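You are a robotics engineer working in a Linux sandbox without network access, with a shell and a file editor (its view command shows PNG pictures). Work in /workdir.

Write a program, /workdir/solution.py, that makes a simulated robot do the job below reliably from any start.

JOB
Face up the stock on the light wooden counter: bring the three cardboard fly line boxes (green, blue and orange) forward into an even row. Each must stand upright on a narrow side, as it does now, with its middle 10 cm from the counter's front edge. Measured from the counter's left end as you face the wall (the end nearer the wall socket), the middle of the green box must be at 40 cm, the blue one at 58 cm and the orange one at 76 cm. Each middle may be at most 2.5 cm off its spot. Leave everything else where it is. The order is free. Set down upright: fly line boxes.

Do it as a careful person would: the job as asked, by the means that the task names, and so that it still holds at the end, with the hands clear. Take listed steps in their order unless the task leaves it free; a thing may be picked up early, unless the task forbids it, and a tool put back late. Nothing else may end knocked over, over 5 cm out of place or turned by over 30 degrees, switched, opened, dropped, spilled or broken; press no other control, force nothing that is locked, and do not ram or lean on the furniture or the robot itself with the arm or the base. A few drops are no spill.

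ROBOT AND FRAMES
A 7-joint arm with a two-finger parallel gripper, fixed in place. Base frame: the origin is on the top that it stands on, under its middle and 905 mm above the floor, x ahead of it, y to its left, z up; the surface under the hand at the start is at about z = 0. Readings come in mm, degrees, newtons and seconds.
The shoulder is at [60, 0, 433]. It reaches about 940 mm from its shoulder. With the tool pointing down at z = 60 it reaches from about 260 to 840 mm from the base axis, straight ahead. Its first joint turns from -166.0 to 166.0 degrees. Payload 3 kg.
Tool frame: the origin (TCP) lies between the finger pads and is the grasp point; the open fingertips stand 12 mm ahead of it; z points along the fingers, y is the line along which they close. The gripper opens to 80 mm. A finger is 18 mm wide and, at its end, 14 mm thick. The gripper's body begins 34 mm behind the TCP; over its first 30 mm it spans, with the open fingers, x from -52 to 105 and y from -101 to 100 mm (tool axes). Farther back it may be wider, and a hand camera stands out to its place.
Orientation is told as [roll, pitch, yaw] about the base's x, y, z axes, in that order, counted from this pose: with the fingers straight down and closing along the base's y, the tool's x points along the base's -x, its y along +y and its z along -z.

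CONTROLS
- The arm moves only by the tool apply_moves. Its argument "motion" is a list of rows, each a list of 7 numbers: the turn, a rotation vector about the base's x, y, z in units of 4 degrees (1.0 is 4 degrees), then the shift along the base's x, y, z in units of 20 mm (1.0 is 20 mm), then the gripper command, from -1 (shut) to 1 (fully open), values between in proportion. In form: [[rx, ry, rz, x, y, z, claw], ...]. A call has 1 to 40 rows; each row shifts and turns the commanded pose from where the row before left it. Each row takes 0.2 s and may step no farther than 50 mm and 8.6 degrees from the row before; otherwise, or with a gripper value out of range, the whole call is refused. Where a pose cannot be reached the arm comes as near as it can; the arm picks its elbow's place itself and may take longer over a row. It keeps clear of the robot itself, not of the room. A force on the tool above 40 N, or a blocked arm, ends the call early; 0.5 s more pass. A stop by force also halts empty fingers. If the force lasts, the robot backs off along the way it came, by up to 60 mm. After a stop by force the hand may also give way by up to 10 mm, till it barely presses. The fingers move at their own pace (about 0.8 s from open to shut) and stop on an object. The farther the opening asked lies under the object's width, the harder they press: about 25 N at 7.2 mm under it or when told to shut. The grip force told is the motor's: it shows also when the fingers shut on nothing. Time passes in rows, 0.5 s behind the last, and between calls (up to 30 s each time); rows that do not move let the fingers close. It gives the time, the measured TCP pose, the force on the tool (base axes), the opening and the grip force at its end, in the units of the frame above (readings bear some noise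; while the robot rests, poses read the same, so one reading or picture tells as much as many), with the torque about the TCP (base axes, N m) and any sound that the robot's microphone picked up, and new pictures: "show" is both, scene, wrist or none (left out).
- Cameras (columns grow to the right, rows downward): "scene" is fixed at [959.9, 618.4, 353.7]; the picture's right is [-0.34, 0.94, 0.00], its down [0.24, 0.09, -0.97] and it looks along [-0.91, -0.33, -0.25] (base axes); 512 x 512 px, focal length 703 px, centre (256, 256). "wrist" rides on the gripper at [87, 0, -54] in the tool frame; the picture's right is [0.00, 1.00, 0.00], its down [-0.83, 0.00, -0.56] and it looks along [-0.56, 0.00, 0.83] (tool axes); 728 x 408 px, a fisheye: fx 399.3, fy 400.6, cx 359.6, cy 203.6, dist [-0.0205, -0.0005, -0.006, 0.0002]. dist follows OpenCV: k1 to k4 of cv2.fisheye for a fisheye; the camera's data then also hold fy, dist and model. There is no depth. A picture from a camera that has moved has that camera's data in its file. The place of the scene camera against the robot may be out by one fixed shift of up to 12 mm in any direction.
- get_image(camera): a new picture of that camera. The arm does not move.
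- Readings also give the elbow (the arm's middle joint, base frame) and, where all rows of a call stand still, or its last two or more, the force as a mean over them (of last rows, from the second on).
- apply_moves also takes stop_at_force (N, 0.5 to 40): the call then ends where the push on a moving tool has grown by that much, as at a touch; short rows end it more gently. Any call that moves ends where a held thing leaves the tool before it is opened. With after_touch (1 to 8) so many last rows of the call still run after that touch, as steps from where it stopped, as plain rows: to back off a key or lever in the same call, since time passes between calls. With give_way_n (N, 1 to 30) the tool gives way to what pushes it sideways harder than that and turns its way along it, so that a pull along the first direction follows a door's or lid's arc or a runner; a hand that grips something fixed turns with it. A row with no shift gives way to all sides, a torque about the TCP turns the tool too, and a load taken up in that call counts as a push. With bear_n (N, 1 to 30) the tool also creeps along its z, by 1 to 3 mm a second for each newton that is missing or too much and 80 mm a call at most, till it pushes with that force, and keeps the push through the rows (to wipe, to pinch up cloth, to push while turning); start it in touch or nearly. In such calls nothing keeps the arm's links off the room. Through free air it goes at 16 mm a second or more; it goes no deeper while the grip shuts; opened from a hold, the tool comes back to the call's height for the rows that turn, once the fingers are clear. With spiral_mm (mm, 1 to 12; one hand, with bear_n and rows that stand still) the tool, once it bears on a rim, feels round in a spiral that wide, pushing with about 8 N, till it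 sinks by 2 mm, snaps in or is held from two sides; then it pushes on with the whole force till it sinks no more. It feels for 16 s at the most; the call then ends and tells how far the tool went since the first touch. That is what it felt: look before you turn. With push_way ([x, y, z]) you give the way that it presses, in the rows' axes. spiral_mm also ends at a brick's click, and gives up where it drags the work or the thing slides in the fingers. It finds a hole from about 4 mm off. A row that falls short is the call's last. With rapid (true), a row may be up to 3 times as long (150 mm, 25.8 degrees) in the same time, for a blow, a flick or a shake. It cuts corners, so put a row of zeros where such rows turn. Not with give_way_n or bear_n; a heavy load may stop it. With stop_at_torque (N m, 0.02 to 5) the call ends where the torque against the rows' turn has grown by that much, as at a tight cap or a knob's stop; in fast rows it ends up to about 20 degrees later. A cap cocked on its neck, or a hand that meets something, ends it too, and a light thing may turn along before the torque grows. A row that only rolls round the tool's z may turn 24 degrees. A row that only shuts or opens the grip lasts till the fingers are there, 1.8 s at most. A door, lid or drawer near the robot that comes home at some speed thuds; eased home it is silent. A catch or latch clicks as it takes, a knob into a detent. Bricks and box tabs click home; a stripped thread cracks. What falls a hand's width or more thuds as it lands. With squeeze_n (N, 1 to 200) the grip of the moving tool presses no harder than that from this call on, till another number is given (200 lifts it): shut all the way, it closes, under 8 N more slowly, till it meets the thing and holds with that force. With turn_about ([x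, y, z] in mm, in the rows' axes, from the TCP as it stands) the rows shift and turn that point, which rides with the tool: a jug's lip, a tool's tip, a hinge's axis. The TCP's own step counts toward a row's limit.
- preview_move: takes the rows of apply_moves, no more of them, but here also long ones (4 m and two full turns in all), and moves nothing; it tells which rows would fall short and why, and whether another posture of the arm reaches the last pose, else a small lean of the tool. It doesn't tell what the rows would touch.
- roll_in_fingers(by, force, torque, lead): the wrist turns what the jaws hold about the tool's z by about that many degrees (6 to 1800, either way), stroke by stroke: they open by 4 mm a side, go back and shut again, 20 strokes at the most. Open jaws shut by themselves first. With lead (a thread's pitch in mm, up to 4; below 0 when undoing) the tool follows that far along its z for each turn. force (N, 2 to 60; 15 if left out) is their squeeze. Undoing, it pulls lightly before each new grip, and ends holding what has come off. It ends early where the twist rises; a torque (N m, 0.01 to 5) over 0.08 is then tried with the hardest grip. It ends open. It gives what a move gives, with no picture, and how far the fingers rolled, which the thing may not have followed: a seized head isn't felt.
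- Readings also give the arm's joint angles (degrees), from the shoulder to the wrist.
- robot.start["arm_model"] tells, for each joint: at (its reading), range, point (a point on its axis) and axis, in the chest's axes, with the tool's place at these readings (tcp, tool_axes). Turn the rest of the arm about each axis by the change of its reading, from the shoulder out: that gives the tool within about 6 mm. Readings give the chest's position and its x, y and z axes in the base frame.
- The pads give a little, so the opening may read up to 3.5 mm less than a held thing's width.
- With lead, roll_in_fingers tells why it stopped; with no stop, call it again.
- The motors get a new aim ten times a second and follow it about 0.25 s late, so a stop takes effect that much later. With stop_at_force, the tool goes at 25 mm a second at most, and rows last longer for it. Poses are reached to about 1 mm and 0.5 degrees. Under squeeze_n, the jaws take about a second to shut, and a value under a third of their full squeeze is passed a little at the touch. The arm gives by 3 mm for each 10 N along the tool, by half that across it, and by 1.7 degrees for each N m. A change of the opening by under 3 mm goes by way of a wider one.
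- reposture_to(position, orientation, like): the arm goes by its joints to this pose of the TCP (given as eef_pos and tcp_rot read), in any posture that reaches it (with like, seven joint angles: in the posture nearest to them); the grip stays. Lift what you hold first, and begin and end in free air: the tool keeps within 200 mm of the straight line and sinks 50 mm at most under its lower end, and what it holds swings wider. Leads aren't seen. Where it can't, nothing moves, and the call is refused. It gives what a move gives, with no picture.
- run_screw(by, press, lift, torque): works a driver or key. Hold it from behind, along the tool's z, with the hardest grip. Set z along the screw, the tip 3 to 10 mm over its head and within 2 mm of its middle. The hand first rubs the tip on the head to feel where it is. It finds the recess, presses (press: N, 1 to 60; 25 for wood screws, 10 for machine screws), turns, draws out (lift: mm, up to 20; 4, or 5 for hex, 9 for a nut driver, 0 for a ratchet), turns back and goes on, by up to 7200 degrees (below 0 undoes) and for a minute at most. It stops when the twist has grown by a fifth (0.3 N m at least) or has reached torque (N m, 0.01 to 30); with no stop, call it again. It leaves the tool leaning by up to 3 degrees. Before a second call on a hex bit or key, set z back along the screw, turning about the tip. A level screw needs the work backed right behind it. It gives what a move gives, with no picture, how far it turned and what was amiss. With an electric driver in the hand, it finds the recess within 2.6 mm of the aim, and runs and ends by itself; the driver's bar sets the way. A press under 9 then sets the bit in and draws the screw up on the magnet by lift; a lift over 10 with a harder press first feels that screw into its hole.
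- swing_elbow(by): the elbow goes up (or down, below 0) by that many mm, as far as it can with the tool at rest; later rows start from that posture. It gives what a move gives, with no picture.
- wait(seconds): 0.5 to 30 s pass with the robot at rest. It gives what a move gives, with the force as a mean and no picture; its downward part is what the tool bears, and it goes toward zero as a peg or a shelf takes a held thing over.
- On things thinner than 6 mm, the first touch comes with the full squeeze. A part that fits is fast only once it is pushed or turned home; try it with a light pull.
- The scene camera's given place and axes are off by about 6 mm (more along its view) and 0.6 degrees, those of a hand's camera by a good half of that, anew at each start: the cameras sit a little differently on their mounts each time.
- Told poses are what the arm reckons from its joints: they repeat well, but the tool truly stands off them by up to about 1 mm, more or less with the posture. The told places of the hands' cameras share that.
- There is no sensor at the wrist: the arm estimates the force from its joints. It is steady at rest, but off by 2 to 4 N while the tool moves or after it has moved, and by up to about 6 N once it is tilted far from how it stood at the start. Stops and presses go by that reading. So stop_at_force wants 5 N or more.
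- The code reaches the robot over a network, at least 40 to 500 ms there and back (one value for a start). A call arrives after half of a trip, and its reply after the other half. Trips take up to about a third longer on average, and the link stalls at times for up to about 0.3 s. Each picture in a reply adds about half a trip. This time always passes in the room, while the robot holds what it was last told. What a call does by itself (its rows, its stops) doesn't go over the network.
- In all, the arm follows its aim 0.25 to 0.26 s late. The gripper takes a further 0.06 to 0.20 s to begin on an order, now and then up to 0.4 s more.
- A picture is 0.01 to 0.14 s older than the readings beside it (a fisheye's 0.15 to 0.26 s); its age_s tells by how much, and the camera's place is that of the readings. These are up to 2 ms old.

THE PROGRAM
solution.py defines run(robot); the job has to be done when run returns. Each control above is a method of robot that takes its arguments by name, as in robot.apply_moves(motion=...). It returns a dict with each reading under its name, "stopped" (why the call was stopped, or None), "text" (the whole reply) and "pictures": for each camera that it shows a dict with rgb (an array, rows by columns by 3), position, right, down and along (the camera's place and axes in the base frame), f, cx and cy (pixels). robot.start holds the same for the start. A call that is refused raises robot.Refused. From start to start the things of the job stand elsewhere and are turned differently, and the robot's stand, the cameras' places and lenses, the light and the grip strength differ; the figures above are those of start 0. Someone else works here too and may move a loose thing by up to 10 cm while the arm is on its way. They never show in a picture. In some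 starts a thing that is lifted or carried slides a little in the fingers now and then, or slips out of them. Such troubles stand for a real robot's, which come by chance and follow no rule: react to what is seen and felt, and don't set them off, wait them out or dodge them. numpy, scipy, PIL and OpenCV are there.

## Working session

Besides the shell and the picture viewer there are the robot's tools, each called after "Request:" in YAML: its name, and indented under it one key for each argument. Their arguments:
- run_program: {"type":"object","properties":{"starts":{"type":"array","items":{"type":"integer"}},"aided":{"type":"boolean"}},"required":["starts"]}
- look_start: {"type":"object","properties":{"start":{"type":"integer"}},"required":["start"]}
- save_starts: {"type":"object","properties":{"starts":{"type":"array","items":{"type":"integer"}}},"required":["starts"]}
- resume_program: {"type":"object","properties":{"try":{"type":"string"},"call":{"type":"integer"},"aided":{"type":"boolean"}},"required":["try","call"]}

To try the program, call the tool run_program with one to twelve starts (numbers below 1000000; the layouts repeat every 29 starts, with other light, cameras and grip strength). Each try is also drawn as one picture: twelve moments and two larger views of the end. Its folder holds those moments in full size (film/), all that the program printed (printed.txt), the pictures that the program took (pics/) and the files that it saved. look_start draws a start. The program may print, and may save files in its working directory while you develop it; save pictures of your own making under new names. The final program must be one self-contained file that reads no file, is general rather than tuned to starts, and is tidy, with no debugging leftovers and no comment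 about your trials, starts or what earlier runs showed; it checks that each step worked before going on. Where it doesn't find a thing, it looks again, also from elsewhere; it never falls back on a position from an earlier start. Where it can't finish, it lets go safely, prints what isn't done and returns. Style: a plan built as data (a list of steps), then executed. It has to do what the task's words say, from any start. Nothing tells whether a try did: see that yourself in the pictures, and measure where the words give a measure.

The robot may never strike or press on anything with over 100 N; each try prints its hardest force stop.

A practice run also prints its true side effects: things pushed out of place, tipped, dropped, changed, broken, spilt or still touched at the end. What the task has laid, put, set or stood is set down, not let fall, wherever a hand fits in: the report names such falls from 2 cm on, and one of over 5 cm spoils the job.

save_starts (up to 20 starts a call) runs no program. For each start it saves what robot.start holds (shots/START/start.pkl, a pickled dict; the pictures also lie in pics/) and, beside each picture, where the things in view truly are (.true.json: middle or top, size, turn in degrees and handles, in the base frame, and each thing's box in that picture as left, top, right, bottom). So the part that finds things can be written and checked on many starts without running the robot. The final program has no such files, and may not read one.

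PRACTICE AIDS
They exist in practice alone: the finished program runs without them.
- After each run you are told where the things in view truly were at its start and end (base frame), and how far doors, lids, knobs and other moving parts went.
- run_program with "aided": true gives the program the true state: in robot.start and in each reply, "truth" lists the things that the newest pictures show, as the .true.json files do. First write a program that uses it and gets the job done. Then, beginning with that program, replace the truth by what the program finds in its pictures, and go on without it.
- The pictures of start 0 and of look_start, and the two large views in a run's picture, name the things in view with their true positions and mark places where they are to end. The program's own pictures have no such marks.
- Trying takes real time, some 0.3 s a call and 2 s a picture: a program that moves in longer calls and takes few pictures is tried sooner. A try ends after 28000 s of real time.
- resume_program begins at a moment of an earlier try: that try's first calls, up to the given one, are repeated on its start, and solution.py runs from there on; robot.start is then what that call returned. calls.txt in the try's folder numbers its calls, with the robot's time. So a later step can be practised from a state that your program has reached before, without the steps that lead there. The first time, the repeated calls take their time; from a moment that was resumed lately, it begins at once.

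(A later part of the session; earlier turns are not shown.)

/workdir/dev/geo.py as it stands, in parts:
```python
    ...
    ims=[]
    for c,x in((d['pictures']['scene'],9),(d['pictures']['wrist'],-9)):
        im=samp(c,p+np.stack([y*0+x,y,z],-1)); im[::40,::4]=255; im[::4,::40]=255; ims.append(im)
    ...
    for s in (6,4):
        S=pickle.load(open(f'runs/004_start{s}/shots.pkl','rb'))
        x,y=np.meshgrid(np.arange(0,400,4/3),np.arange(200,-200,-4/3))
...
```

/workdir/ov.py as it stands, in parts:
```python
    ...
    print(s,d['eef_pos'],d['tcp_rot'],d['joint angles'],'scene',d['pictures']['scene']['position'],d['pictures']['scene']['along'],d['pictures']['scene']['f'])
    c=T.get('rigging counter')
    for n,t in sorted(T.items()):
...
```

View /workdir/pics/m.png

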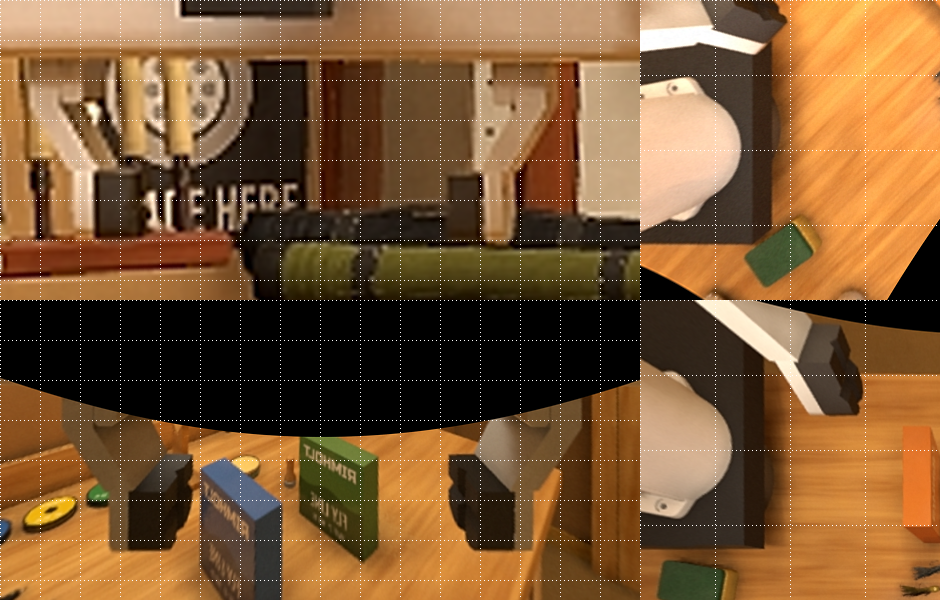

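```bash
cd /workdir; cat > solution.py <<'E'
import numpy as np, pickle
from scipy.spatial.transform import Rotation as Rot
R0=np.diag([-1.,1,-1])
def pose(r): return np.array(r['eef_pos'],float), Rot.from_euler('xyz',r['tcp_rot'],degrees=True).as_matrix()@R0
def ori(yaw,lean=0): return Rot.from_euler('yz',[lean,yaw],degrees=True).as_matrix()@R0
class A:
    def __init__(s,robot): s.robot=robot; s.r=robot.start; s.shots=[]; s.T={}; s.tr(s.r); s.claw=1
    def tr(s,r):
        t=r.get('truth')
        if t:
            for x in (t['things'] if isinstance(t,dict) else t):
                o=s.T.get(x['name'])
                if o and 'centre' in x and x['name'] not in('streamer fly','tippet spool') and (np.linalg.norm(np.subtract(o['centre'],x['centre']))>2 or o.get('yaw')!=x.get('yaw') or o.get('tilt')!=x.get('tilt')): print('   moved',x['name'],o['centre'],x['centre'],x.get('yaw'),x.get('tilt'),'rel',np.round(np.subtract(x['centre'],s.r['eef_pos'])))
                s.T[x['name']]=x
    def go(s,p,R,step=40,turn=7,tag='',**k):
        p0,Rc=pose(s.r); d=np.array(p)-p0; w=Rot.from_matrix(R@Rc.T).as_rotvec(degrees=True)
        n=int(max(1,np.ceil(np.linalg.norm(d)/step),np.ceil(np.linalg.norm(w)/turn)))
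        s.r=s.robot.apply_moves(motion=[[*(w/n/4),*(d/n/20),s.claw]]*n+[[0]*6+[s.claw]],**k)
        q,Q=pose(s.r)
        if tag or s.r['stopped']: print(tag,np.round(p),'err',np.round(q-p,1),'STOP '+s.r['stopped'] if s.r['stopped'] else '',s.r['force'],s.r['width'],s.r['gripper_force'],s.r['t'],s.r.get('sound',''))
    def grip(s,w):
        s.claw=w/40-1; s.r=s.robot.apply_moves(motion=[[0]*6+[s.claw]]); print('grip',w,s.r['width'],s.r['gripper_force'],s.r['t'])
    def look(s,tag,cam='wrist'):
        r=s.robot.get_image(camera=cam); s.tr(r); s.shots.append(dict(tag=tag,pic=r['pictures'][cam],pos=s.r['eef_pos'],rot=s.r['tcp_rot'],width=s.r['width'],truth=dict(s.T)))
        return r
def run(robot):
    a=A(robot)
    p,R=pose(a.r)
    a.go([p[0],p[1],380],R)
    h=np.radians(18)
    a.go([60+340*np.cos(h),340*np.sin(h),500],ori(18,8)); r=a.look('first')
    c=a.T['rigging counter']; th=c['yaw']-90; t=np.radians(th); L=np.array([np.cos(t),np.sin(t),0]); F=np.array([-L[1],L[0],0]); Z=np.array([0,0,1.])
    corner=np.array(c['top'])+740*L+270*F
    P=lambda l,f,z: corner-l*L-f*F+z*Z
    a.go(P(corner@L-560,200,500),ori(th,0)); a.look('along')
    a.go(P(400,120,350),ori(th,0)); a.look('corner')
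    a.go(P(420,230,400),ori(th+90,22)); a.look('left')
    a.go(P(700,230,400),ori(th+90,22)); a.look('right')
    R=ori(th+90)
    goal={'7':400,'6':580,'5':760}
    B=lambda n: np.array(a.T[f'WF {n} fly line box']['centre'])
    lf=lambda n: np.array([(corner-B(n))@L,(corner-B(n))@F])
    for n in ('5','6','7'):
        for k in range(3):
            b=B(n); b[2]=205; R=ori(th+90+(a.T[f'WF {n} fly line box']['yaw']-th)%180-90)
            a.go(b,R); a.look('hover'+n)
            if np.linalg.norm((B(n)-b)[:2])<3: break
        gap=min([abs(lf(n)[0]-lf(m)[0])-35 for m in goal if m!=n and abs(lf(n)[1]-lf(m)[1])<85]+[100])
        z=103 if gap>45 else 118
        w=min(62,35+gap-(25 if gap>45 else 14))
        a.grip(w); b[2]=147; a.go(b,R); a.look('close'+n)
        b[2]=z; a.go(b,R,step=5,tag='down',stop_at_force=10)
        a.grip(0); a.look('held'+n)
        b[2]=z+15; a.go(b,R,step=8,tag='lift')
        l,f=lf(n)
        a.go(P(l,100,z+15),R,step=16,tag='fwd'); R=ori(th+90)
        a.go(P(goal[n],100,z+15),R,step=16,tag='side'); a.look('carried'+n)
        a.go(P(goal[n],100,z-4),R,step=3,tag='lower',stop_at_force=7)
        a.grip(60)
        a.go(P(goal[n],100,205),R,step=20,tag='up'); a.look('placed'+n)
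    a.go(P(580,200,400),ori(th+90,22)); a.look('end')
    for n in goal: print(n,lf(n))
    pickle.dump(a.shots,open('shots.pkl','wb'))
E
cp solution.py dev/aided.py
```

```text
(no output)
```

Request:
run_program:
  starts: [6,4,0,3]
  aided: true

```text
start 6: the program ran to its end; ended at 77 s after 61 calls; force stops 0; side effects: none; picture: runs/005_start6/film.png
truly, at the start (base frame, mm): WF 5 fly line box middle [395.0, 218.0, 63.0], turned 135.0 degrees; rigging counter top [361.0, 134.0, 0.0], turned 135.0 degrees; WF 6 fly line box middle [448.0, 243.0, 63.0], turned 135.0 degrees; WF 7 fly line box middle [554.0, 412.0, 63.0], turned 135.0 degrees; streamer fly middle [396.0, 107.0, 5.0], turned -119.0 degrees
truly, at the end (base frame, mm): WF 5 fly line box middle [227.0, 241.0, 63.0], turned 135.0 degrees; rigging counter top [361.0, 134.0, 0.0], turned 135.0 degrees; WF 6 fly line box middle [353.0, 368.0, 63.0], turned 135.0 degrees; WF 7 fly line box middle [483.0, 494.0, 63.0], turned 135.0 degrees; felt dauber middle [639.0, 342.0, 27.0], turned 135.0 degrees; streamer fly middle [396.0, 107.0, 5.0], turned -119.0 degrees
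truly, parts that move: first chuck thumbscrew turns from 0 (shut) to 3600 (open) degrees: 0 at the start, 0 to 0 on the way, 0 at the end; third chuck thumbscrew turns from 0 (shut) to 3600 (open) degrees: -0 at the start, -0 to -0 on the way, -0 at the end
[1.5, -0.1, -0.7] 32.2 29.9 28.6 
   moved WF 5 fly line box [394.0, 218.0, 63.0] [227.0, 241.0, 63.0] 135.0 1 rel [ -0.   2. -70.]
lower [227. 240. 114.] err [ 0.3 -0.7 18.6] STOP stopped in row 2: the force on the tool changed by as much as was asked; the commanded pose now lies on the row's line, as far along as the tool got [2.0, -1.1, -1.5] 32.2 30.2 29.9 
grip 60 60.3 0.1 31.1
up [227. 240. 205.] err [-0.3  0.2  0.4]  [0.7, 0.3, -0.6] 60.3 0.1 34.1 
   moved WF 5 fly line box [227.0, 241.0, 63.0] [227.0, 241.0, 63.0] 135.0 0 rel [   1.    1. -142.]
grip 62 62.1 0.0 38.0
down [448. 243. 103.] err [0.3 0.3 0.1]  [0.7, 0.1, -0.7] 62.1 0.0 42.0 
grip 0 33.8 30.1 43.3
   moved WF 6 fly line box [448.0, 243.0, 63.0] [448.0, 243.0, 63.0] 135.0 1 rel [ -0.  -0. -40.]
lift [448. 243. 118.] err [-0.6 -0.3  0.2]  [1.0, -0.6, -2.2] 33.8 29.6 44.7 
fwd [339. 352. 118.] err [0.1 0.2 0. ]  [-1.0, -0.8, -0.8] 33.8 29.6 47.5 
side [354. 367. 118.] err [-0.3  0.3  0.4]  [1.9, -1.1, 0.1] 33.8 29.8 48.7 
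   moved WF 6 fly line box [448.0, 243.0, 63.0] [353.0, 367.0, 78.0] 135.0 1 rel [ -1.  -1. -40.]
lower [354. 367.  99.] err [-0.3  0.7  4.1] STOP stopped in row 7: the force on the tool changed by as much as was asked; the commanded pose now lies on the row's line, as far along as the tool got [2.1, -0.9, 0.5] 33.8 30.0 51.0 
grip 60 59.8 0.0 52.2
up [354. 367. 205.] err [ 0.6 -0.5 -0.4]  [2.4, -0.4, -2.2] 59.8 0.1 54.2 
   moved WF 6 fly line box [353.0, 367.0, 78.0] [353.0, 368.0, 63.0] 135.0 0 rel [  -2.    1. -142.]
grip 62 61.9 0.1 57.9
down [554. 412. 103.] err [-0.3  0.3  0. ]  [1.7, -1.2, 0.7] 61.9 0.0 61.9 
grip 0 33.3 29.1 63.6
lift [554. 412. 118.] err [ 0.   0.1 -0.3]  [1.2, -0.8, -1.3] 33.3 29.1 65.0 
fwd [477. 490. 118.] err [ 0.2  0.7 -0.5]  [-0.7, -1.7, -1.1] 33.3 29.0 67.3 
side [481. 495. 118.] err [ 0.2 -1.   0.6]  [1.2, -1.4, -1.6] 33.3 29.4 68.3 
   moved WF 7 fly line box [555.0, 412.0, 63.0] [482.0, 493.0, 78.0] 135.0 0 rel [  1.  -1. -41.]
lower [481. 495.  99.] err [0.5 0.2 4.3] STOP stopped in row 7: the force on the tool changed by as much as was asked; the commanded pose now lies on the row's line, as far along as the tool got [1.3, -1.7, -1.0] 33.3 29.2 70.6 
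grip 60 60.3 0.1 71.9
up [481. 495. 205.] err [-0.3  0.3  0.3]  [0.0, 0.2, 0.7] 60.3 0.0 73.9 
   moved WF 7 fly line box [482.0, 493.0, 78.0] [483.0, 494.0, 63.0] 135.0 0 rel [   2.   -1. -142.]
7 [399.17453147 101.70858608]
6 [580.19386745  98.88015895]
5 [759.09188309  99.58726573]

start 4: the program ran to its end; ended at 77 s after 61 calls; force stops 0; side effects: none; picture: runs/005_start4/film.png
truly, at the start (base frame, mm): WF 5 fly line box middle [380.0, -48.0, 63.0], turned 90.0 degrees; rigging counter top [400.0, -110.0, 0.0], turned 90.0 degrees; WF 6 fly line box middle [538.0, -70.0, 63.0], turned 90.0 degrees; WF 7 fly line box middle [794.0, 29.0, 63.0], turned 90.0 degrees; notched rod rest middle [575.0, -300.0, 58.0], turned 90.0 degrees; felt dauber middle [715.0, -160.0, 27.0], turned 90.0 degrees; ferrule wax tin middle [675.0, -250.0, 8.0], turned -180.0 degrees; streamer fly middle [377.0, -154.0, 5.0], turned -164.0 degrees; streamer fly middle [357.0, -190.0, 5.0], turned -176.0 degrees; tippet spool middle [480.0, -358.0, 6.0], turned -149.0 degrees; streamer fly middle [337.0, -225.0, 5.0], turned 172.0 degrees; streamer fly middle [317.0, -261.0, 5.0], turned 160.0 degrees; tippet spool middle [405.0, -362.0, 6.0], turned -166.0 degrees; rod turner plug middle [780.0, -438.0, 175.0], turned -180.0 degrees; tippet spool middle [330.0, -366.0, 6.0], turned 177.0 degrees; tippet spool middle [255.0, -370.0, 6.0], turned 160.0 degrees
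truly, at the end (base frame, mm): WF 5 fly line box middle [381.0, 61.0, 63.0], turned 90.0 degrees; rigging counter top [400.0, -110.0, 0.0], turned 90.0 degrees; WF 6 fly line box middle [560.0, 53.0, 63.0], turned 90.0 degrees; WF 7 fly line box middle [739.0, 60.0, 63.0], turned 90.0 degrees; felt dauber middle [715.0, -160.0, 27.0], turned 90.0 degrees
truly, parts that move: first chuck thumbscrew turns from 0 (shut) to 3600 (open) degrees: 0 at the start, 0 to 0 on the way, 0 at the end; third chuck thumbscrew turns from 0 (shut) to 3600 (open) degrees: -0 at the start, -0 to -0 on the way, -0 at the end; turner chuck turns from 0 (shut) to 360 (open) degrees: 0 at the start, 0 to 0 on the way, 0 at the end
.1 -0.6]  [0.7, 0.0, 1.3] 34.0 28.2 26.4 
fwd [380.  60. 118.] err [-0.5 -0.3  0.8]  [-1.5, -0.4, 0.5] 34.0 28.4 28.6 
side [380.  60. 118.] err [-0.1 -0.1  0.4]  [-0.4, 0.0, 0.6] 34.0 27.9 29.6 
   moved WF 5 fly line box [380.0, -48.0, 63.0] [380.0, 61.0, 77.0] 90.0 0 rel [  0.   1. -41.]
lower [380.  60.  99.] err [0.5 0.2 4.9] STOP stopped in row 7: the force on the tool changed by as much as was asked; the commanded pose now lies on the row's line, as far along as the tool got [0.1, 0.5, 1.5] 34.0 28.4 31.9 
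grip 60 59.9 0.0 33.2
up [380.  60. 205.] err [-0.4 -0.1 -0.3]  [-1.2, -0.2, 3.1] 59.9 0.1 35.2 
   moved WF 5 fly line box [380.0, 61.0, 77.0] [381.0, 61.0, 63.0] 90.0 0 rel [   1.    1. -142.]
grip 62 61.8 0.0 39.1
down [538. -70. 103.] err [-0.4  0.2 -0.8]  [-2.6, 1.3, 1.7] 61.8 0.1 43.3 
grip 0 33.5 28.5 45.1
lift [538. -70. 118.] err [0.6 0.2 0.1]  [-2.0, -1.4, 0.7] 33.5 27.8 46.5 
fwd [538.  60. 118.] err [-0.4  0.1  0.4]  [-1.4, 0.2, 3.3] 33.5 28.4 49.2 
side [560.  60. 118.] err [-0.5 -0.7  0.3]  [0.1, -1.0, 1.7] 33.5 28.3 50.5 
   moved WF 6 fly line box [538.0, -70.0, 63.0] [560.0, 53.0, 63.0] 91.0 0 rel [  0.  -6. -55.]
lower [560.  60.  99.] err [-0.2 -0.7 19.3] STOP stopped in row 3: the force on the tool changed by as much as was asked; the commanded pose now lies on the row's line, as far along as the tool got [-1.6, -0.3, 2.2] 33.5 28.5 51.9 
grip 60 60.5 0.1 53.1
up [560.  60. 205.] err [ 0.  -0.2  0.2]  [0.4, 0.3, 0.8] 60.5 0.0 55.0 
   moved WF 6 fly line box [560.0, 53.0, 63.0] [560.0, 53.0, 63.0] 90.0 0 rel [   0.   -7. -142.]
grip 62 62.4 0.1 59.0
down [794.  29. 103.] err [ 0.3  0.9 -0.3]  [-1.0, 1.6, 0.9] 62.4 0.1 63.2 
grip 0 34.0 28.0 65.0
lift [794.  29. 118.] err [-0.2  0.2  0.7]  [-1.3, -0.8, 1.2] 34.0 28.2 66.5 
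fwd [794.  60. 118.] err [ 0.5 -0.2 -0.7]  [-0.8, -0.3, 1.8] 34.0 27.8 67.7 
side [740.  60. 118.] err [-0.1  0.4  0. ]  [-0.9, -0.4, 1.8] 34.0 27.8 69.4 
   moved WF 7 fly line box [794.0, 29.0, 63.0] [739.0, 60.0, 63.0] 90.0 1 rel [ -1.  -0. -55.]
lower [740.  60.  99.] err [ 0.5 -0.4 18.7] STOP stopped in row 3: the force on the tool changed by as much as was asked; the commanded pose now lies on the row's line, as far along as the tool got [-1.0, -0.7, 2.4] 34.0 28.4 70.9 
grip 60 59.9 0.0 72.1
up [740.  60. 205.] err [ 0.  -0.2  0.3]  [-0.6, -1.0, 1.0] 59.9 0.0 74.0 
   moved WF 7 fly line box [739.0, 60.0, 63.0] [739.0, 60.0, 63.0] 90.0 0 rel [  -1.    0. -142.]
7 [401. 100.]
6 [580. 107.]
5 [759.  99.]

start 0: the program ran to its end; ended at 96 s after 61 calls; force stops 0; side effects: none; picture: runs/005_start0/film.png
truly, at the start (base frame, mm): WF 5 fly line box middle [256.0, 198.0, 63.0], turned 135.0 degrees; rigging counter top [325.0, 170.0, 0.0], turned 135.0 degrees; WF 6 fly line box middle [428.0, 346.0, 63.0], turned 135.0 degrees; WF 7 fly line box middle [518.0, 467.0, 63.0], turned 135.0 degrees
truly, at the end (base frame, mm): WF 5 fly line box middle [192.0, 277.0, 63.0], turned 135.0 degrees; rigging counter top [325.0, 170.0, 0.0], turned 135.0 degrees; WF 6 fly line box middle [319.0, 404.0, 63.0], turned 135.0 degrees; WF 7 fly line box middle [445.0, 531.0, 63.0], turned 135.0 degrees; streamer fly middle [375.0, 157.0, 5.0], turned -119.0 degrees; felt dauber middle [618.0, 392.0, 27.0], turned 135.0 degrees
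truly, parts that move: first chuck thumbscrew turns from 0 (shut) to 3600 (open) degrees: 0 at the start, 0 to 0 on the way, 0 at the end; third chuck thumbscrew turns from 0 (shut) to 3600 (open) degrees: -0 at the start, -0 to -0 on the way, -0 at the end
0.4 -0.8]  [-3.2, -1.9, 1.3] 34.0 24.9 36.5 
   moved WF 5 fly line box [256.0, 198.0, 63.0] [191.0, 276.0, 77.0] 135.0 1 rel [  1.   0. -40.]
lower [191. 276.  99.] err [1.3 1.  3.7] STOP stopped in row 8: the force on the tool changed by as much as was asked; the commanded pose now lies on the row's line, as far along as the tool got [-3.6, -1.1, 1.5] 34.0 24.1 39.5 
grip 60 59.9 0.1 41.0
up [191. 276. 205.] err [-0.3 -0.3  0.7]  [-2.2, 0.3, 1.3] 59.9 0.0 43.2 
   moved WF 5 fly line box [191.0, 276.0, 77.0] [192.0, 277.0, 63.0] 135.0 0 rel [   2.    1. -143.]
grip 62 62.2 0.1 48.4
down [428. 346. 103.] err [-0.4 -0.5  0.1]  [-1.9, 1.8, 1.4] 62.2 0.1 53.2 
grip 0 34.0 24.5 55.2
   moved WF 6 fly line box [428.0, 346.0, 63.0] [427.0, 345.0, 63.0] 135.0 1 rel [ -1.  -1. -40.]
lift [428. 346. 118.] err [ 0.3  0.1 -0.5]  [-1.7, 1.6, -0.8] 34.0 24.7 57.3 
fwd [343. 429. 118.] err [-0.4  0.2  0.5]  [-1.4, 0.6, -0.2] 34.0 25.3 60.0 
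side [318. 403. 118.] err [0.9 0.1 0. ]  [-0.7, 0.0, 0.8] 34.0 25.0 61.6 
   moved WF 6 fly line box [427.0, 345.0, 63.0] [319.0, 403.0, 77.0] 135.0 1 rel [  0.  -0. -41.]
lower [318. 403.  99.] err [0.7 0.4 4.1] STOP stopped in row 8: the force on the tool changed by as much as was asked; the commanded pose now lies on the row's line, as far along as the tool got [-2.0, 0.4, 0.2] 34.0 24.7 64.5 
grip 60 59.9 0.1 66.0
up [318. 403. 205.] err [-0.1 -0.8 -0.3]  [-2.0, -1.8, 0.7] 59.9 0.1 68.2 
   moved WF 6 fly line box [319.0, 403.0, 77.0] [319.0, 404.0, 63.0] 135.0 0 rel [   1.    2. -142.]
grip 62 62.2 0.0 73.2
down [518. 467. 103.] err [0.5 0.7 0.2]  [-2.0, 1.4, 1.7] 62.2 0.3 78.2 
grip 0 34.0 25.2 79.7
lift [518. 467. 118.] err [ 0.  -0.5 -0.4]  [-2.6, 1.1, -1.0] 34.0 25.0 81.6 
fwd [450. 535. 118.] err [0.1 0.1 0.6]  [-2.5, -1.4, 0.6] 34.0 25.0 84.0 
side [445. 531. 118.] err [-0.  -0.   0.1]  [-2.1, -1.9, 0.2] 34.0 25.5 85.3 
   moved WF 7 fly line box [518.0, 467.0, 63.0] [446.0, 530.0, 77.0] 135.0 1 rel [  1.  -1. -41.]
lower [445. 531.  99.] err [0.3 0.6 4.5] STOP stopped in row 8: the force on the tool changed by as much as was asked; the commanded pose now lies on the row's line, as far along as the tool got [-2.2, 0.1, 1.7] 34.0 25.1 88.3 
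grip 60 59.9 0.1 89.7
up [445. 531. 205.] err [ 0.4 -0.4 -0.7]  [-1.9, 0.6, 0.5] 59.9 0.1 91.9 
   moved WF 7 fly line box [446.0, 530.0, 77.0] [445.0, 531.0, 63.0] 135.0 0 rel [  -1.    1. -141.]
7 [399.88163825  99.58726573]
6 [578.77965389 100.29437252]
5 [758.38477631 100.29437252]

start 3: the program ran to its end; ended at 77 s after 61 calls; force stops 0; side effects: line box broken; picture: runs/005_start3/film.png
truly, at the start (base frame, mm): WF 5 fly line box middle [334.0, 192.0, 63.0], turned 135.0 degrees; rigging counter top [396.0, 170.0, 0.0], turned 135.0 degrees; WF 6 fly line box middle [549.0, 310.0, 63.0], turned 135.0 degrees; WF 7 fly line box middle [499.0, 577.0, 63.0], turned 135.0 degrees; tippet spool middle [583.0, 0.0, 6.0], turned -121.0 degrees; tippet spool middle [633.0, 56.0, 6.0], turned -104.0 degrees; tippet spool middle [532.0, -56.0, 6.0], turned -138.0 degrees; notched rod rest middle [659.0, 164.0, 58.0], turned 135.0 degrees; streamer fly middle [449.0, 9.0, 5.0], turned -155.0 degrees; streamer fly middle [438.0, 49.0, 5.0], turned -143.0 degrees; streamer fly middle [427.0, 88.0, 5.0], turned -131.0 degrees; streamer fly middle [416.0, 127.0, 5.0], turned -119.0 degrees; tippet spool middle [482.0, -112.0, 6.0], turned -155.0 degrees; ferrule wax tin middle [694.0, 270.0, 8.0], turned -135.0 degrees; rod turner plug middle [897.0, 206.0, 175.0], turned -135.0 degrees; felt dauber middle [659.0, 362.0, 27.0], turned 135.0 degrees
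truly, at the end (base frame, mm): WF 5 fly line box middle [265.0, 272.0, 63.0], turned 135.0 degrees; rigging counter top [396.0, 170.0, 0.0], turned 135.0 degrees; WF 6 fly line box middle [389.0, 402.0, 63.0], turned 135.0 degrees; WF 7 fly line box middle [517.0, 530.0, 63.0], turned 135.0 degrees; felt dauber middle [659.0, 362.0, 27.0], turned 135.0 degrees; streamer fly middle [416.0, 127.0, 5.0], turned -119.0 degrees
truly, parts that move: spray bottle trigger turns from 0 (shut) to 20 (open) degrees: -0 at the start, -0 to -0 on the way, -0 at the end; first chuck thumbscrew turns from 0 (shut) to 3600 (open) degrees: 0 at the start, 0 to 0 on the way, 0 at the end; third chuck thumbscrew turns from 0 (shut) to 3600 (open) degrees: -0 at the start, -0 to -0 on the way, -0 at the end
8 24.2
lift [334. 192. 118.] err [0.3 0.2 0.1]  [0.1, 1.1, -0.6] 31.5 31.0 25.6 
fwd [256. 271. 118.] err [ 0.6 -0.5  0.8]  [-0.4, 2.0, 0.2] 31.5 31.4 27.9 
side [262. 276. 118.] err [-0.4  0.1  0.6]  [-3.7, -3.9, 18.8] 31.5 30.9 28.9 
   moved WF 5 fly line box [334.0, 193.0, 63.0] [265.0, 272.0, 62.0] 135.0 0 rel [  4.  -4. -57.]
lower [262. 276.  99.] err [-0.5 -0.1 19.6] STOP stopped in row 1: the force on the tool changed by as much as was asked; the commanded pose now lies on the row's line, as far along as the tool got [0.7, 2.0, 0.7] 31.5 30.5 30.0 
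grip 60 60.4 0.1 31.2
up [262. 276. 205.] err [-0.7  0.2 -0.4]  [0.8, 0.2, -0.8] 60.4 0.1 33.1 
grip 62 62.4 0.1 37.3
down [549. 310. 103.] err [-0.5  0.7 -0.4]  [0.4, 2.2, -0.1] 62.4 0.1 41.4 
grip 0 33.0 29.2 43.2
lift [549. 310. 118.] err [-0.4 -0.1  0.7]  [0.7, 0.5, -1.5] 33.0 29.5 44.7 
fwd [422. 437. 118.] err [ 0.7  0.3 -0.9]  [0.5, 0.9, -1.5] 33.0 29.5 47.9 
side [389. 403. 118.] err [-0.3 -0.   0.3]  [0.8, -0.2, -1.7] 33.0 29.3 49.4 
   moved WF 6 fly line box [549.0, 310.0, 63.0] [389.0, 403.0, 78.0] 134.0 0 rel [  0.  -0. -40.]
lower [389. 403.  99.] err [-0.4  0.6  3.8] STOP stopped in row 7: the force on the tool changed by as much as was asked; the commanded pose now lies on the row's line, as far along as the tool got [0.2, 2.2, 1.3] 33.0 29.5 51.7 
grip 60 59.8 0.0 53.0
up [389. 403. 205.] err [ 0.5 -0.3 -0.1]  [-1.4, 1.5, -1.8] 59.8 0.0 55.0 
   moved WF 6 fly line box [389.0, 403.0, 78.0] [389.0, 402.0, 63.0] 135.0 0 rel [  -0.   -1. -142.]
grip 62 61.9 0.0 58.8
down [499. 577. 103.] err [-0.6  0.2  0. ]  [2.6, 1.4, -0.3] 61.9 0.0 62.9 
grip 0 31.5 31.0 64.2
lift [499. 577. 118.] err [ 0.5  0.  -1.2]  [0.2, -0.1, -1.2] 30.9 31.1 65.6 
fwd [531. 545. 118.] err [-0.9  0.4  0.7]  [0.5, 0.7, -1.6] 30.9 31.2 67.0 
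side [516. 531. 118.] err [ 0.2 -0.5  0.3]  [0.7, 1.8, -0.4] 30.9 31.3 68.3 
   moved WF 7 fly line box [499.0, 577.0, 63.0] [517.0, 529.0, 77.0] 135.0 0 rel [  1.  -1. -41.]
lower [516. 531.  99.] err [1.  0.6 4.2] STOP stopped in row 8: the force on the tool changed by as much as was asked; the commanded pose now lies on the row's line, as far along as the tool got [0.4, 1.8, 1.0] 30.9 30.5 70.7 
grip 60 59.8 0.1 72.0
up [516. 531. 205.] err [-0.2 -0.1  0.2]  [0.0, 1.0, -0.4] 59.8 0.0 74.0 
   moved WF 7 fly line box [517.0, 529.0, 77.0] [517.0, 530.0, 63.0] 135.0 0 rel [   1.   -0. -142.]
7 [399.88163825 101.0014793 ]
6 [580.90097423 101.0014793 ]
5 [760.50609665 105.24411998]
```

```bash
cd /workdir; python3 - <<'E'
s=open('solution.py').read()
s=s.replace("motion=[[0]*6+[s.claw]]);","motion=[[0]*6+[s.claw]],squeeze_n=14);")
s=s.replace("R0=np.diag","import builtins\ndef print(*a):\n    with open('log.txt','a') as f: builtins.print(*a,file=f)\nR0=np.diag",1)
s=s.replace("'STOP '+s.r['stopped']","'STOP '+s.r['stopped'][:70]")
open('solution.py','w').write(s)
E
cp solution.py dev/aided.py
```

```text
(no output)
```

Request:
run_program:
  starts: [3,1,2,5,7,9,10,14,15,19,22,26]
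  aided: true

```text
start 3: the program ran to its end; ended at 80 s after 61 calls; force stops 0; side effects: none; picture: runs/006_start3/film.png
truly, at the start (base frame, mm): WF 5 fly line box middle [334.0, 192.0, 63.0], turned 135.0 degrees; rigging counter top [396.0, 170.0, 0.0], turned 135.0 degrees; WF 6 fly line box middle [549.0, 310.0, 63.0], turned 135.0 degrees; WF 7 fly line box middle [499.0, 577.0, 63.0], turned 135.0 degrees; tippet spool middle [583.0, 0.0, 6.0], turned -121.0 degrees; tippet spool middle [633.0, 56.0, 6.0], turned -104.0 degrees; tippet spool middle [532.0, -56.0, 6.0], turned -138.0 degrees; notched rod rest middle [659.0, 164.0, 58.0], turned 135.0 degrees; streamer fly middle [449.0, 9.0, 5.0], turned -155.0 degrees; streamer fly middle [438.0, 49.0, 5.0], turned -143.0 degrees; streamer fly middle [427.0, 88.0, 5.0], turned -131.0 degrees; streamer fly middle [416.0, 127.0, 5.0], turned -119.0 degrees; tippet spool middle [482.0, -112.0, 6.0], turned -155.0 degrees; ferrule wax tin middle [694.0, 270.0, 8.0], turned -135.0 degrees; rod turner plug middle [897.0, 206.0, 175.0], turned -135.0 degrees; felt dauber middle [659.0, 362.0, 27.0], turned 135.0 degrees
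truly, at the end (base frame, mm): WF 5 fly line box middle [268.0, 269.0, 63.0], turned 135.0 degrees; rigging counter top [396.0, 170.0, 0.0], turned 135.0 degrees; WF 6 fly line box middle [390.0, 405.0, 63.0], turned 135.0 degrees; WF 7 fly line box middle [517.0, 531.0, 63.0], turned 135.0 degrees; felt dauber middle [659.0, 362.0, 27.0], turned 135.0 degrees; streamer fly middle [416.0, 127.0, 5.0], turned -119.0 degrees
truly, parts that move: spray bottle trigger turns from 0 (shut) to 20 (open) degrees: -0 at the start, -0 to -0 on the way, -0 at the end; first chuck thumbscrew turns from 0 (shut) to 3600 (open) degrees: 0 at the start, 0 to 0 on the way, 0 at the end; third chuck thumbscrew turns from 0 (shut) to 3600 (open) degrees: -0 at the start, -0 to -0 on the way, -0 at the end

start 1: the program ran to its end; ended at 100 s after 61 calls; force stops 0; side effects: none; picture: runs/006_start1/film.png
truly, at the start (base frame, mm): WF 5 fly line box middle [353.0, 276.0, 63.0], turned 135.0 degrees; rigging counter top [361.0, 205.0, 0.0], turned 135.0 degrees; WF 6 fly line box middle [444.0, 334.0, 63.0], turned 135.0 degrees; WF 7 fly line box middle [479.0, 540.0, 63.0], turned 135.0 degrees; streamer fly middle [415.0, 196.0, 5.0], turned -119.0 degrees; streamer fly middle [426.0, 157.0, 5.0], turned -131.0 degrees; streamer fly middle [436.0, 118.0, 5.0], turned -143.0 degrees; streamer fly middle [447.0, 79.0, 5.0], turned -155.0 degrees; felt dauber middle [658.0, 431.0, 27.0], turned 135.0 degrees
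truly, at the end (base frame, mm): WF 5 fly line box middle [236.0, 302.0, 63.0], turned 135.0 degrees; rigging counter top [361.0, 205.0, 0.0], turned 135.0 degrees; WF 6 fly line box middle [355.0, 439.0, 63.0], turned 135.0 degrees; WF 7 fly line box middle [481.0, 565.0, 63.0], turned 135.0 degrees; streamer fly middle [415.0, 196.0, 5.0], turned -119.0 degrees; streamer fly middle [426.0, 157.0, 5.0], turned -131.0 degrees; felt dauber middle [658.0, 431.0, 27.0], turned 135.0 degrees
truly, parts that move: first chuck thumbscrew turns from 0 (shut) to 3600 (open) degrees: 0 at the start, 0 to 0 on the way, 0 at the end; third chuck thumbscrew turns from 0 (shut) to 3600 (open) degrees: -0 at the start, -0 to -0 on the way, -0 at the end

start 2: the program ran to its end; ended at 85 s after 61 calls; force stops 0; side effects: none; picture: runs/006_start2/film.png
truly, at the start (base frame, mm): WF 5 fly line box middle [490.0, 254.0, 63.0], turned 135.0 degrees; rigging counter top [431.0, 205.0, 0.0], turned 135.0 degrees; WF 6 fly line box middle [541.0, 419.0, 63.0], turned 135.0 degrees; WF 7 fly line box middle [537.0, 567.0, 63.0], turned 135.0 degrees; streamer fly middle [438.0, 149.0, 5.0], turned -119.0 degrees
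truly, at the end (base frame, mm): WF 5 fly line box middle [297.0, 312.0, 63.0], turned 135.0 degrees; rigging counter top [431.0, 205.0, 0.0], turned 135.0 degrees; WF 6 fly line box middle [423.0, 439.0, 63.0], turned 135.0 degrees; WF 7 fly line box middle [552.0, 567.0, 63.0], turned 135.0 degrees; felt dauber middle [681.0, 384.0, 27.0], turned 135.0 degrees
truly, parts that move: spray bottle trigger turns from 0 (shut) to 20 (open) degrees: -0 at the start, -0 to -0 on the way, -0 at the end; first chuck thumbscrew turns from 0 (shut) to 3600 (open) degrees: 0 at the start, 0 to 0 on the way, 0 at the end; third chuck thumbscrew turns from 0 (shut) to 3600 (open) degrees: -0 at the start, -0 to -0 on the way, -0 at the end

start 5: the program ran to its end; ended at 85 s after 61 calls; force stops 0; side effects: none; picture: runs/006_start5/film.png
truly, at the start (base frame, mm): WF 5 fly line box middle [416.0, 272.0, 63.0], turned 135.0 degrees; rigging counter top [396.0, 240.0, 0.0], turned 135.0 degrees; WF 6 fly line box middle [512.0, 369.0, 63.0], turned 135.0 degrees; WF 7 fly line box middle [604.0, 546.0, 63.0], turned 135.0 degrees; streamer fly middle [357.0, 139.0, 5.0], turned -119.0 degrees; streamer fly middle [368.0, 100.0, 5.0], turned -131.0 degrees
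truly, at the end (base frame, mm): WF 5 fly line box middle [261.0, 345.0, 63.0], turned 135.0 degrees; rigging counter top [396.0, 240.0, 0.0], turned 135.0 degrees; WF 6 fly line box middle [389.0, 474.0, 63.0], turned 135.0 degrees; WF 7 fly line box middle [516.0, 601.0, 63.0], turned 135.0 degrees; felt dauber middle [600.0, 374.0, 27.0], turned 135.0 degrees; ferrule wax tin middle [636.0, 282.0, 8.0], turned -135.0 degrees
truly, parts that move: spray bottle trigger turns from 0 (shut) to 20 (open) degrees: -0 at the start, -0 to -0 on the way, -0 at the end; first chuck thumbscrew turns from 0 (shut) to 3600 (open) degrees: 0 at the start, 0 to 0 on the way, 0 at the end; third chuck thumbscrew turns from 0 (shut) to 3600 (open) degrees: -0 at the start, -0 to -0 on the way, -0 at the end; turner chuck turns from 0 (shut) to 360 (open) degrees: 0 at the start, 0 to 0 on the way, 0 at the end

start 7: the program ran to its end; ended at 78 s after 61 calls; force stops 0; side effects: none; picture: runs/006_start7/film.png
truly, at the start (base frame, mm): WF 5 fly line box middle [426.0, 227.0, 63.0], turned 135.0 degrees; rigging counter top [396.0, 170.0, 0.0], turned 135.0 degrees; WF 6 fly line box middle [530.0, 301.0, 63.0], turned 135.0 degrees; WF 7 fly line box middle [622.0, 512.0, 63.0], turned 135.0 degrees
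truly, at the end (base frame, mm): WF 5 fly line box middle [262.0, 277.0, 63.0], turned 135.0 degrees; rigging counter top [396.0, 170.0, 0.0], turned 135.0 degrees; WF 6 fly line box middle [389.0, 403.0, 63.0], turned 135.0 degrees; WF 7 fly line box middle [517.0, 530.0, 63.0], turned 135.0 degrees; felt dauber middle [652.0, 355.0, 27.0], turned 135.0 degrees
truly, parts that move: first chuck thumbscrew turns from 0 (shut) to 3600 (open) degrees: 0 at the start, 0 to 0 on the way, 0 at the end; third chuck thumbscrew turns from 0 (shut) to 3600 (open) degrees: -0 at the start, -0 to -0 on the way, -0 at the end

start 9: the program ran to its end; ended at 82 s after 61 calls; force stops 0; side effects: none; picture: runs/006_start9/film.png
truly, at the start (base frame, mm): WF 5 fly line box middle [379.0, 273.0, 63.0], turned 135.0 degrees; rigging counter top [361.0, 205.0, 0.0], turned 135.0 degrees; WF 6 fly line box middle [513.0, 407.0, 63.0], turned 135.0 degrees; WF 7 fly line box middle [603.0, 583.0, 63.0], turned 135.0 degrees; tippet spool middle [489.0, -29.0, 6.0], turned -138.0 degrees; tippet spool middle [539.0, 27.0, 6.0], turned -121.0 degrees; streamer fly middle [405.0, 36.0, 5.0], turned -155.0 degrees; tippet spool middle [438.0, -85.0, 6.0], turned -155.0 degrees; streamer fly middle [394.0, 75.0, 5.0], turned -143.0 degrees; streamer fly middle [383.0, 115.0, 5.0], turned -131.0 degrees; tippet spool middle [589.0, 83.0, 6.0], turned -104.0 degrees; streamer fly middle [372.0, 154.0, 5.0], turned -119.0 degrees; notched rod rest middle [615.0, 191.0, 58.0], turned 135.0 degrees; spray bottle middle [240.0, -255.0, 135.0], turned -75.0 degrees; ferrule wax tin middle [651.0, 297.0, 8.0], turned -135.0 degrees
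truly, at the end (base frame, mm): WF 5 fly line box middle [227.0, 310.0, 63.0], turned 135.0 degrees; rigging counter top [361.0, 205.0, 0.0], turned 135.0 degrees; WF 6 fly line box middle [353.0, 439.0, 63.0], turned 135.0 degrees; WF 7 fly line box middle [482.0, 565.0, 63.0], turned 135.0 degrees; felt dauber middle [615.0, 389.0, 27.0], turned 135.0 degrees
truly, parts that move: first chuck thumbscrew turns from 0 (shut) to 3600 (open) degrees: 0 at the start, 0 to 0 on the way, 0 at the end; third chuck thumbscrew turns from 0 (shut) to 3600 (open) degrees: -0 at the start, -0 to -0 on the way, -0 at the end; turner chuck turns from 0 (shut) to 360 (open) degrees: 0 at the start, 0 to 0 on the way, 0 at the end; rod turner switch slides from 0 (shut) to 16 (open) mm: -0 at the start, -0 to -0 on the way, -0 at the end

start 10: the program ran to its end; ended at 81 s after 61 calls; force stops 0; side effects: none; picture: runs/006_start10/film.png
truly, at the start (base frame, mm): WF 5 fly line box middle [442.0, 186.0, 63.0], turned 135.0 degrees; rigging counter top [396.0, 170.0, 0.0], turned 135.0 degrees; WF 6 fly line box middle [478.0, 297.0, 63.0], turned 135.0 degrees; WF 7 fly line box middle [551.0, 426.0, 63.0], turned 135.0 degrees
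truly, at the end (base frame, mm): WF 5 fly line box middle [262.0, 276.0, 63.0], turned 135.0 degrees; rigging counter top [396.0, 170.0, 0.0], turned 135.0 degrees; WF 6 fly line box middle [398.0, 393.0, 63.0], turned 135.0 degrees; WF 7 fly line box middle [516.0, 532.0, 63.0], turned 135.0 degrees; felt dauber middle [601.0, 304.0, 27.0], turned 135.0 degrees; ferrule wax tin middle [636.0, 212.0, 8.0], turned -135.0 degrees
truly, parts that move: first chuck thumbscrew turns from 0 (shut) to 3600 (open) degrees: 0 at the start, 0 to 0 on the way, 0 at the end; third chuck thumbscrew turns from 0 (shut) to 3600 (open) degrees: -0 at the start, -0 to -0 on the way, -0 at the end

start 14: the program crashed; ended at 40 s after 33 calls; force stops 0; side effects: none; picture: runs/006_start14/film.png
truly, at the start (base frame, mm): WF 5 fly line box middle [358.0, -97.0, 63.0], turned 90.0 degrees; rigging counter top [350.0, -160.0, 0.0], turned 90.0 degrees; WF 6 fly line box middle [638.0, -142.0, 63.0], turned 90.0 degrees; WF 7 fly line box middle [771.0, -17.0, 63.0], turned 90.0 degrees; streamer fly middle [374.0, -204.0, 5.0], turned -164.0 degrees; felt dauber middle [712.0, -210.0, 27.0], turned 90.0 degrees; streamer fly middle [354.0, -240.0, 5.0], turned -176.0 degrees; ferrule wax tin middle [672.0, -300.0, 8.0], turned -180.0 degrees; notched rod rest middle [572.0, -350.0, 58.0], turned 90.0 degrees; streamer fly middle [334.0, -275.0, 5.0], turned 172.0 degrees; streamer fly middle [314.0, -311.0, 5.0], turned 160.0 degrees
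truly, at the end (base frame, mm): WF 5 fly line box middle [331.0, 10.0, 63.0], turned 90.0 degrees; rigging counter top [350.0, -160.0, 0.0], turned 90.0 degrees; WF 6 fly line box middle [638.0, -142.0, 63.0], turned 90.0 degrees; WF 7 fly line box middle [771.0, -17.0, 63.0], turned 90.0 degrees; streamer fly middle [374.0, -204.0, 5.0], turned -164.0 degrees; streamer fly middle [354.0, -240.0, 5.0], turned -176.0 degrees; streamer fly middle [334.0, -275.0, 5.0], turned 172.0 degrees; felt dauber middle [712.0, -210.0, 27.0], turned 90.0 degrees; streamer fly middle [314.0, -311.0, 5.0], turned 160.0 degrees; notched rod rest middle [572.0, -350.0, 58.0], turned 90.0 degrees; ferrule wax tin middle [672.0, -300.0, 8.0], turned -180.0 degrees; tippet spool middle [402.0, -412.0, 6.0], turned -166.0 degrees; tippet spool middle [327.0, -416.0, 6.0], turned 177.0 degrees
truly, parts that move: first chuck thumbscrew turns from 0 (shut) to 3600 (open) degrees: 0 at the start, 0 to 0 on the way, 0 at the end; third chuck thumbscrew turns from 0 (shut) to 3600 (open) degrees: -0 at the start, -0 to -0 on the way, -0 at the end; turner chuck turns from 0 (shut) to 360 (open) degrees: 0 at the start, 0 to 0 on the way, 0 at the end
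Traceback (most recent call last):
  File "solution.py", line 55, in run
    b[2]=z; a.go(b,R,step=5,tag='down',stop_at_force=10)
            ~~~~^^^^^^^^^^^^^^^^^^^^^^^^^^^^^^^^^^^^^^^^
  File "solution.py", line 21, in go
    s.r=s.robot.apply_moves(motion=[[*(w/n/4),*(d/n/20),s.claw]]*n+[[0]*6+[s.claw]],**k)
        ~~~~~~~~~~~~~~~~~~~^^^^^^^^^^^^^^^^^^^^^^^^^^^^^^^^^^^^^^^^^^^^^^^^^^^^^^^^^^^^^
Refused: the rows must be a list of 1 to 40 entries

start 15: the program ran to its end; ended at 93 s after 61 calls; force stops 0; side effects: none; picture: runs/006_start15/film.png
truly, at the start (base frame, mm): WF 5 fly line box middle [356.0, 295.0, 63.0], turned 135.0 degrees; rigging counter top [361.0, 205.0, 0.0], turned 135.0 degrees; WF 6 fly line box middle [559.0, 383.0, 63.0], turned 135.0 degrees; WF 7 fly line box middle [606.0, 583.0, 63.0], turned 135.0 degrees
truly, at the end (base frame, mm): WF 5 fly line box middle [226.0, 310.0, 63.0], turned 135.0 degrees; rigging counter top [361.0, 205.0, 0.0], turned 135.0 degrees; WF 6 fly line box middle [354.0, 438.0, 63.0], turned 135.0 degrees; WF 7 fly line box middle [481.0, 565.0, 63.0], turned 135.0 degrees; felt dauber middle [613.0, 387.0, 27.0], turned 135.0 degrees
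truly, parts that move: first chuck thumbscrew turns from 0 (shut) to 3600 (open) degrees: 0 at the start, 0 to 0 on the way, 0 at the end; third chuck thumbscrew turns from 0 (shut) to 3600 (open) degrees: -0 at the start, -0 to -0 on the way, -0 at the end

start 19: the program ran to its end; ended at 88 s after 61 calls; force stops 0; side effects: none; picture: runs/006_start19/film.png
truly, at the start (base frame, mm): WF 5 fly line box middle [421.0, 248.0, 63.0], turned 135.0 degrees; rigging counter top [396.0, 170.0, 0.0], turned 135.0 degrees; WF 6 fly line box middle [549.0, 378.0, 63.0], turned 135.0 degrees; WF 7 fly line box middle [601.0, 502.0, 63.0], turned 135.0 degrees
truly, at the end (base frame, mm): WF 5 fly line box middle [260.0, 276.0, 63.0], turned 135.0 degrees; rigging counter top [396.0, 170.0, 0.0], turned 135.0 degrees; WF 6 fly line box middle [390.0, 404.0, 63.0], turned 135.0 degrees; WF 7 fly line box middle [516.0, 530.0, 63.0], turned 135.0 degrees; felt dauber middle [640.0, 343.0, 27.0], turned 135.0 degrees
truly, parts that move: first chuck thumbscrew turns from 0 (shut) to 3600 (open) degrees: 0 at the start, 0 to 0 on the way, 0 at the end; third chuck thumbscrew turns from 0 (shut) to 3600 (open) degrees: -0 at the start, -0 to -0 on the way, -0 at the end; turner chuck turns from 0 (shut) to 360 (open) degrees: 0 at the start, 0 to 0 on the way, 0 at the end

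start 22: the program ran to its end; ended at 100 s after 61 calls; force stops 0; side effects: none; picture: runs/006_start22/film.png
truly, at the start (base frame, mm): WF 5 fly line box middle [311.0, 170.0, 63.0], turned 135.0 degrees; rigging counter top [396.0, 170.0, 0.0], turned 135.0 degrees; WF 6 fly line box middle [451.0, 313.0, 63.0], turned 135.0 degrees; WF 7 fly line box middle [591.0, 566.0, 63.0], turned 135.0 degrees
truly, at the end (base frame, mm): WF 5 fly line box middle [262.0, 275.0, 63.0], turned 135.0 degrees; rigging counter top [396.0, 170.0, 0.0], turned 135.0 degrees; WF 6 fly line box middle [390.0, 402.0, 63.0], turned 135.0 degrees; WF 7 fly line box middle [516.0, 531.0, 63.0], turned 135.0 degrees; felt dauber middle [645.0, 303.0, 27.0], turned 135.0 degrees
truly, parts that move: first chuck thumbscrew turns from 0 (shut) to 3600 (open) degrees: 0 at the start, 0 to 0 on the way, 0 at the end; third chuck thumbscrew turns from 0 (shut) to 3600 (open) degrees: -0 at the start, -0 to -0 on the way, -0 at the end; turner chuck turns from 0 (shut) to 360 (open) degrees: 0 at the start, 0 to 0 on the way, 0 at the end; spray bottle trigger turns from 0 (shut) to 20 (open) degrees: -0 at the start, -0 to -0 on the way, -0 at the end

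start 26: the program ran to its end; ended at 95 s after 61 calls; force stops 0; side effects: none; picture: runs/006_start26/film.png
truly, at the start (base frame, mm): WF 5 fly line box middle [464.0, -32.0, 63.0], turned 90.0 degrees; rigging counter top [450.0, -110.0, 0.0], turned 90.0 degrees; WF 6 fly line box middle [712.0, -111.0, 63.0], turned 90.0 degrees; WF 7 fly line box middle [783.0, -31.0, 63.0], turned 90.0 degrees; streamer fly middle [456.0, -154.0, 5.0], turned -164.0 degrees; streamer fly middle [436.0, -190.0, 5.0], turned -176.0 degrees; streamer fly middle [416.0, -225.0, 5.0], turned 172.0 degrees; streamer fly middle [396.0, -261.0, 5.0], turned 160.0 degrees; notched rod rest middle [654.0, -300.0, 58.0], turned 90.0 degrees; tippet spool middle [484.0, -362.0, 6.0], turned -166.0 degrees; tippet spool middle [559.0, -358.0, 6.0], turned -149.0 degrees; ferrule wax tin middle [754.0, -250.0, 8.0], turned -180.0 degrees; tippet spool middle [409.0, -366.0, 6.0], turned 177.0 degrees
truly, at the end (base frame, mm): WF 5 fly line box middle [431.0, 61.0, 63.0], turned 90.0 degrees; rigging counter top [450.0, -110.0, 0.0], turned 90.0 degrees; WF 6 fly line box middle [611.0, 60.0, 63.0], turned 90.0 degrees; WF 7 fly line box middle [791.0, 60.0, 63.0], turned 90.0 degrees; felt dauber middle [794.0, -160.0, 27.0], turned 90.0 degrees; streamer fly middle [456.0, -154.0, 5.0], turned -164.0 degrees
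truly, parts that move: first chuck thumbscrew turns from 0 (shut) to 3600 (open) degrees: 0 at the start, 0 to 0 on the way, 0 at the end; third chuck thumbscrew turns from 0 (shut) to 3600 (open) degrees: -0 at the start, -0 to -0 on the way, -0 at the end; turner chuck turns from 0 (shut) to 360 (open) degrees: 0 at the start, 0 to 0 on the way, 0 at the end; rod turner switch slides from 0 (shut) to 16 (open) mm: -0 at the start, -0 to -0 on the way, -0 at the end
```

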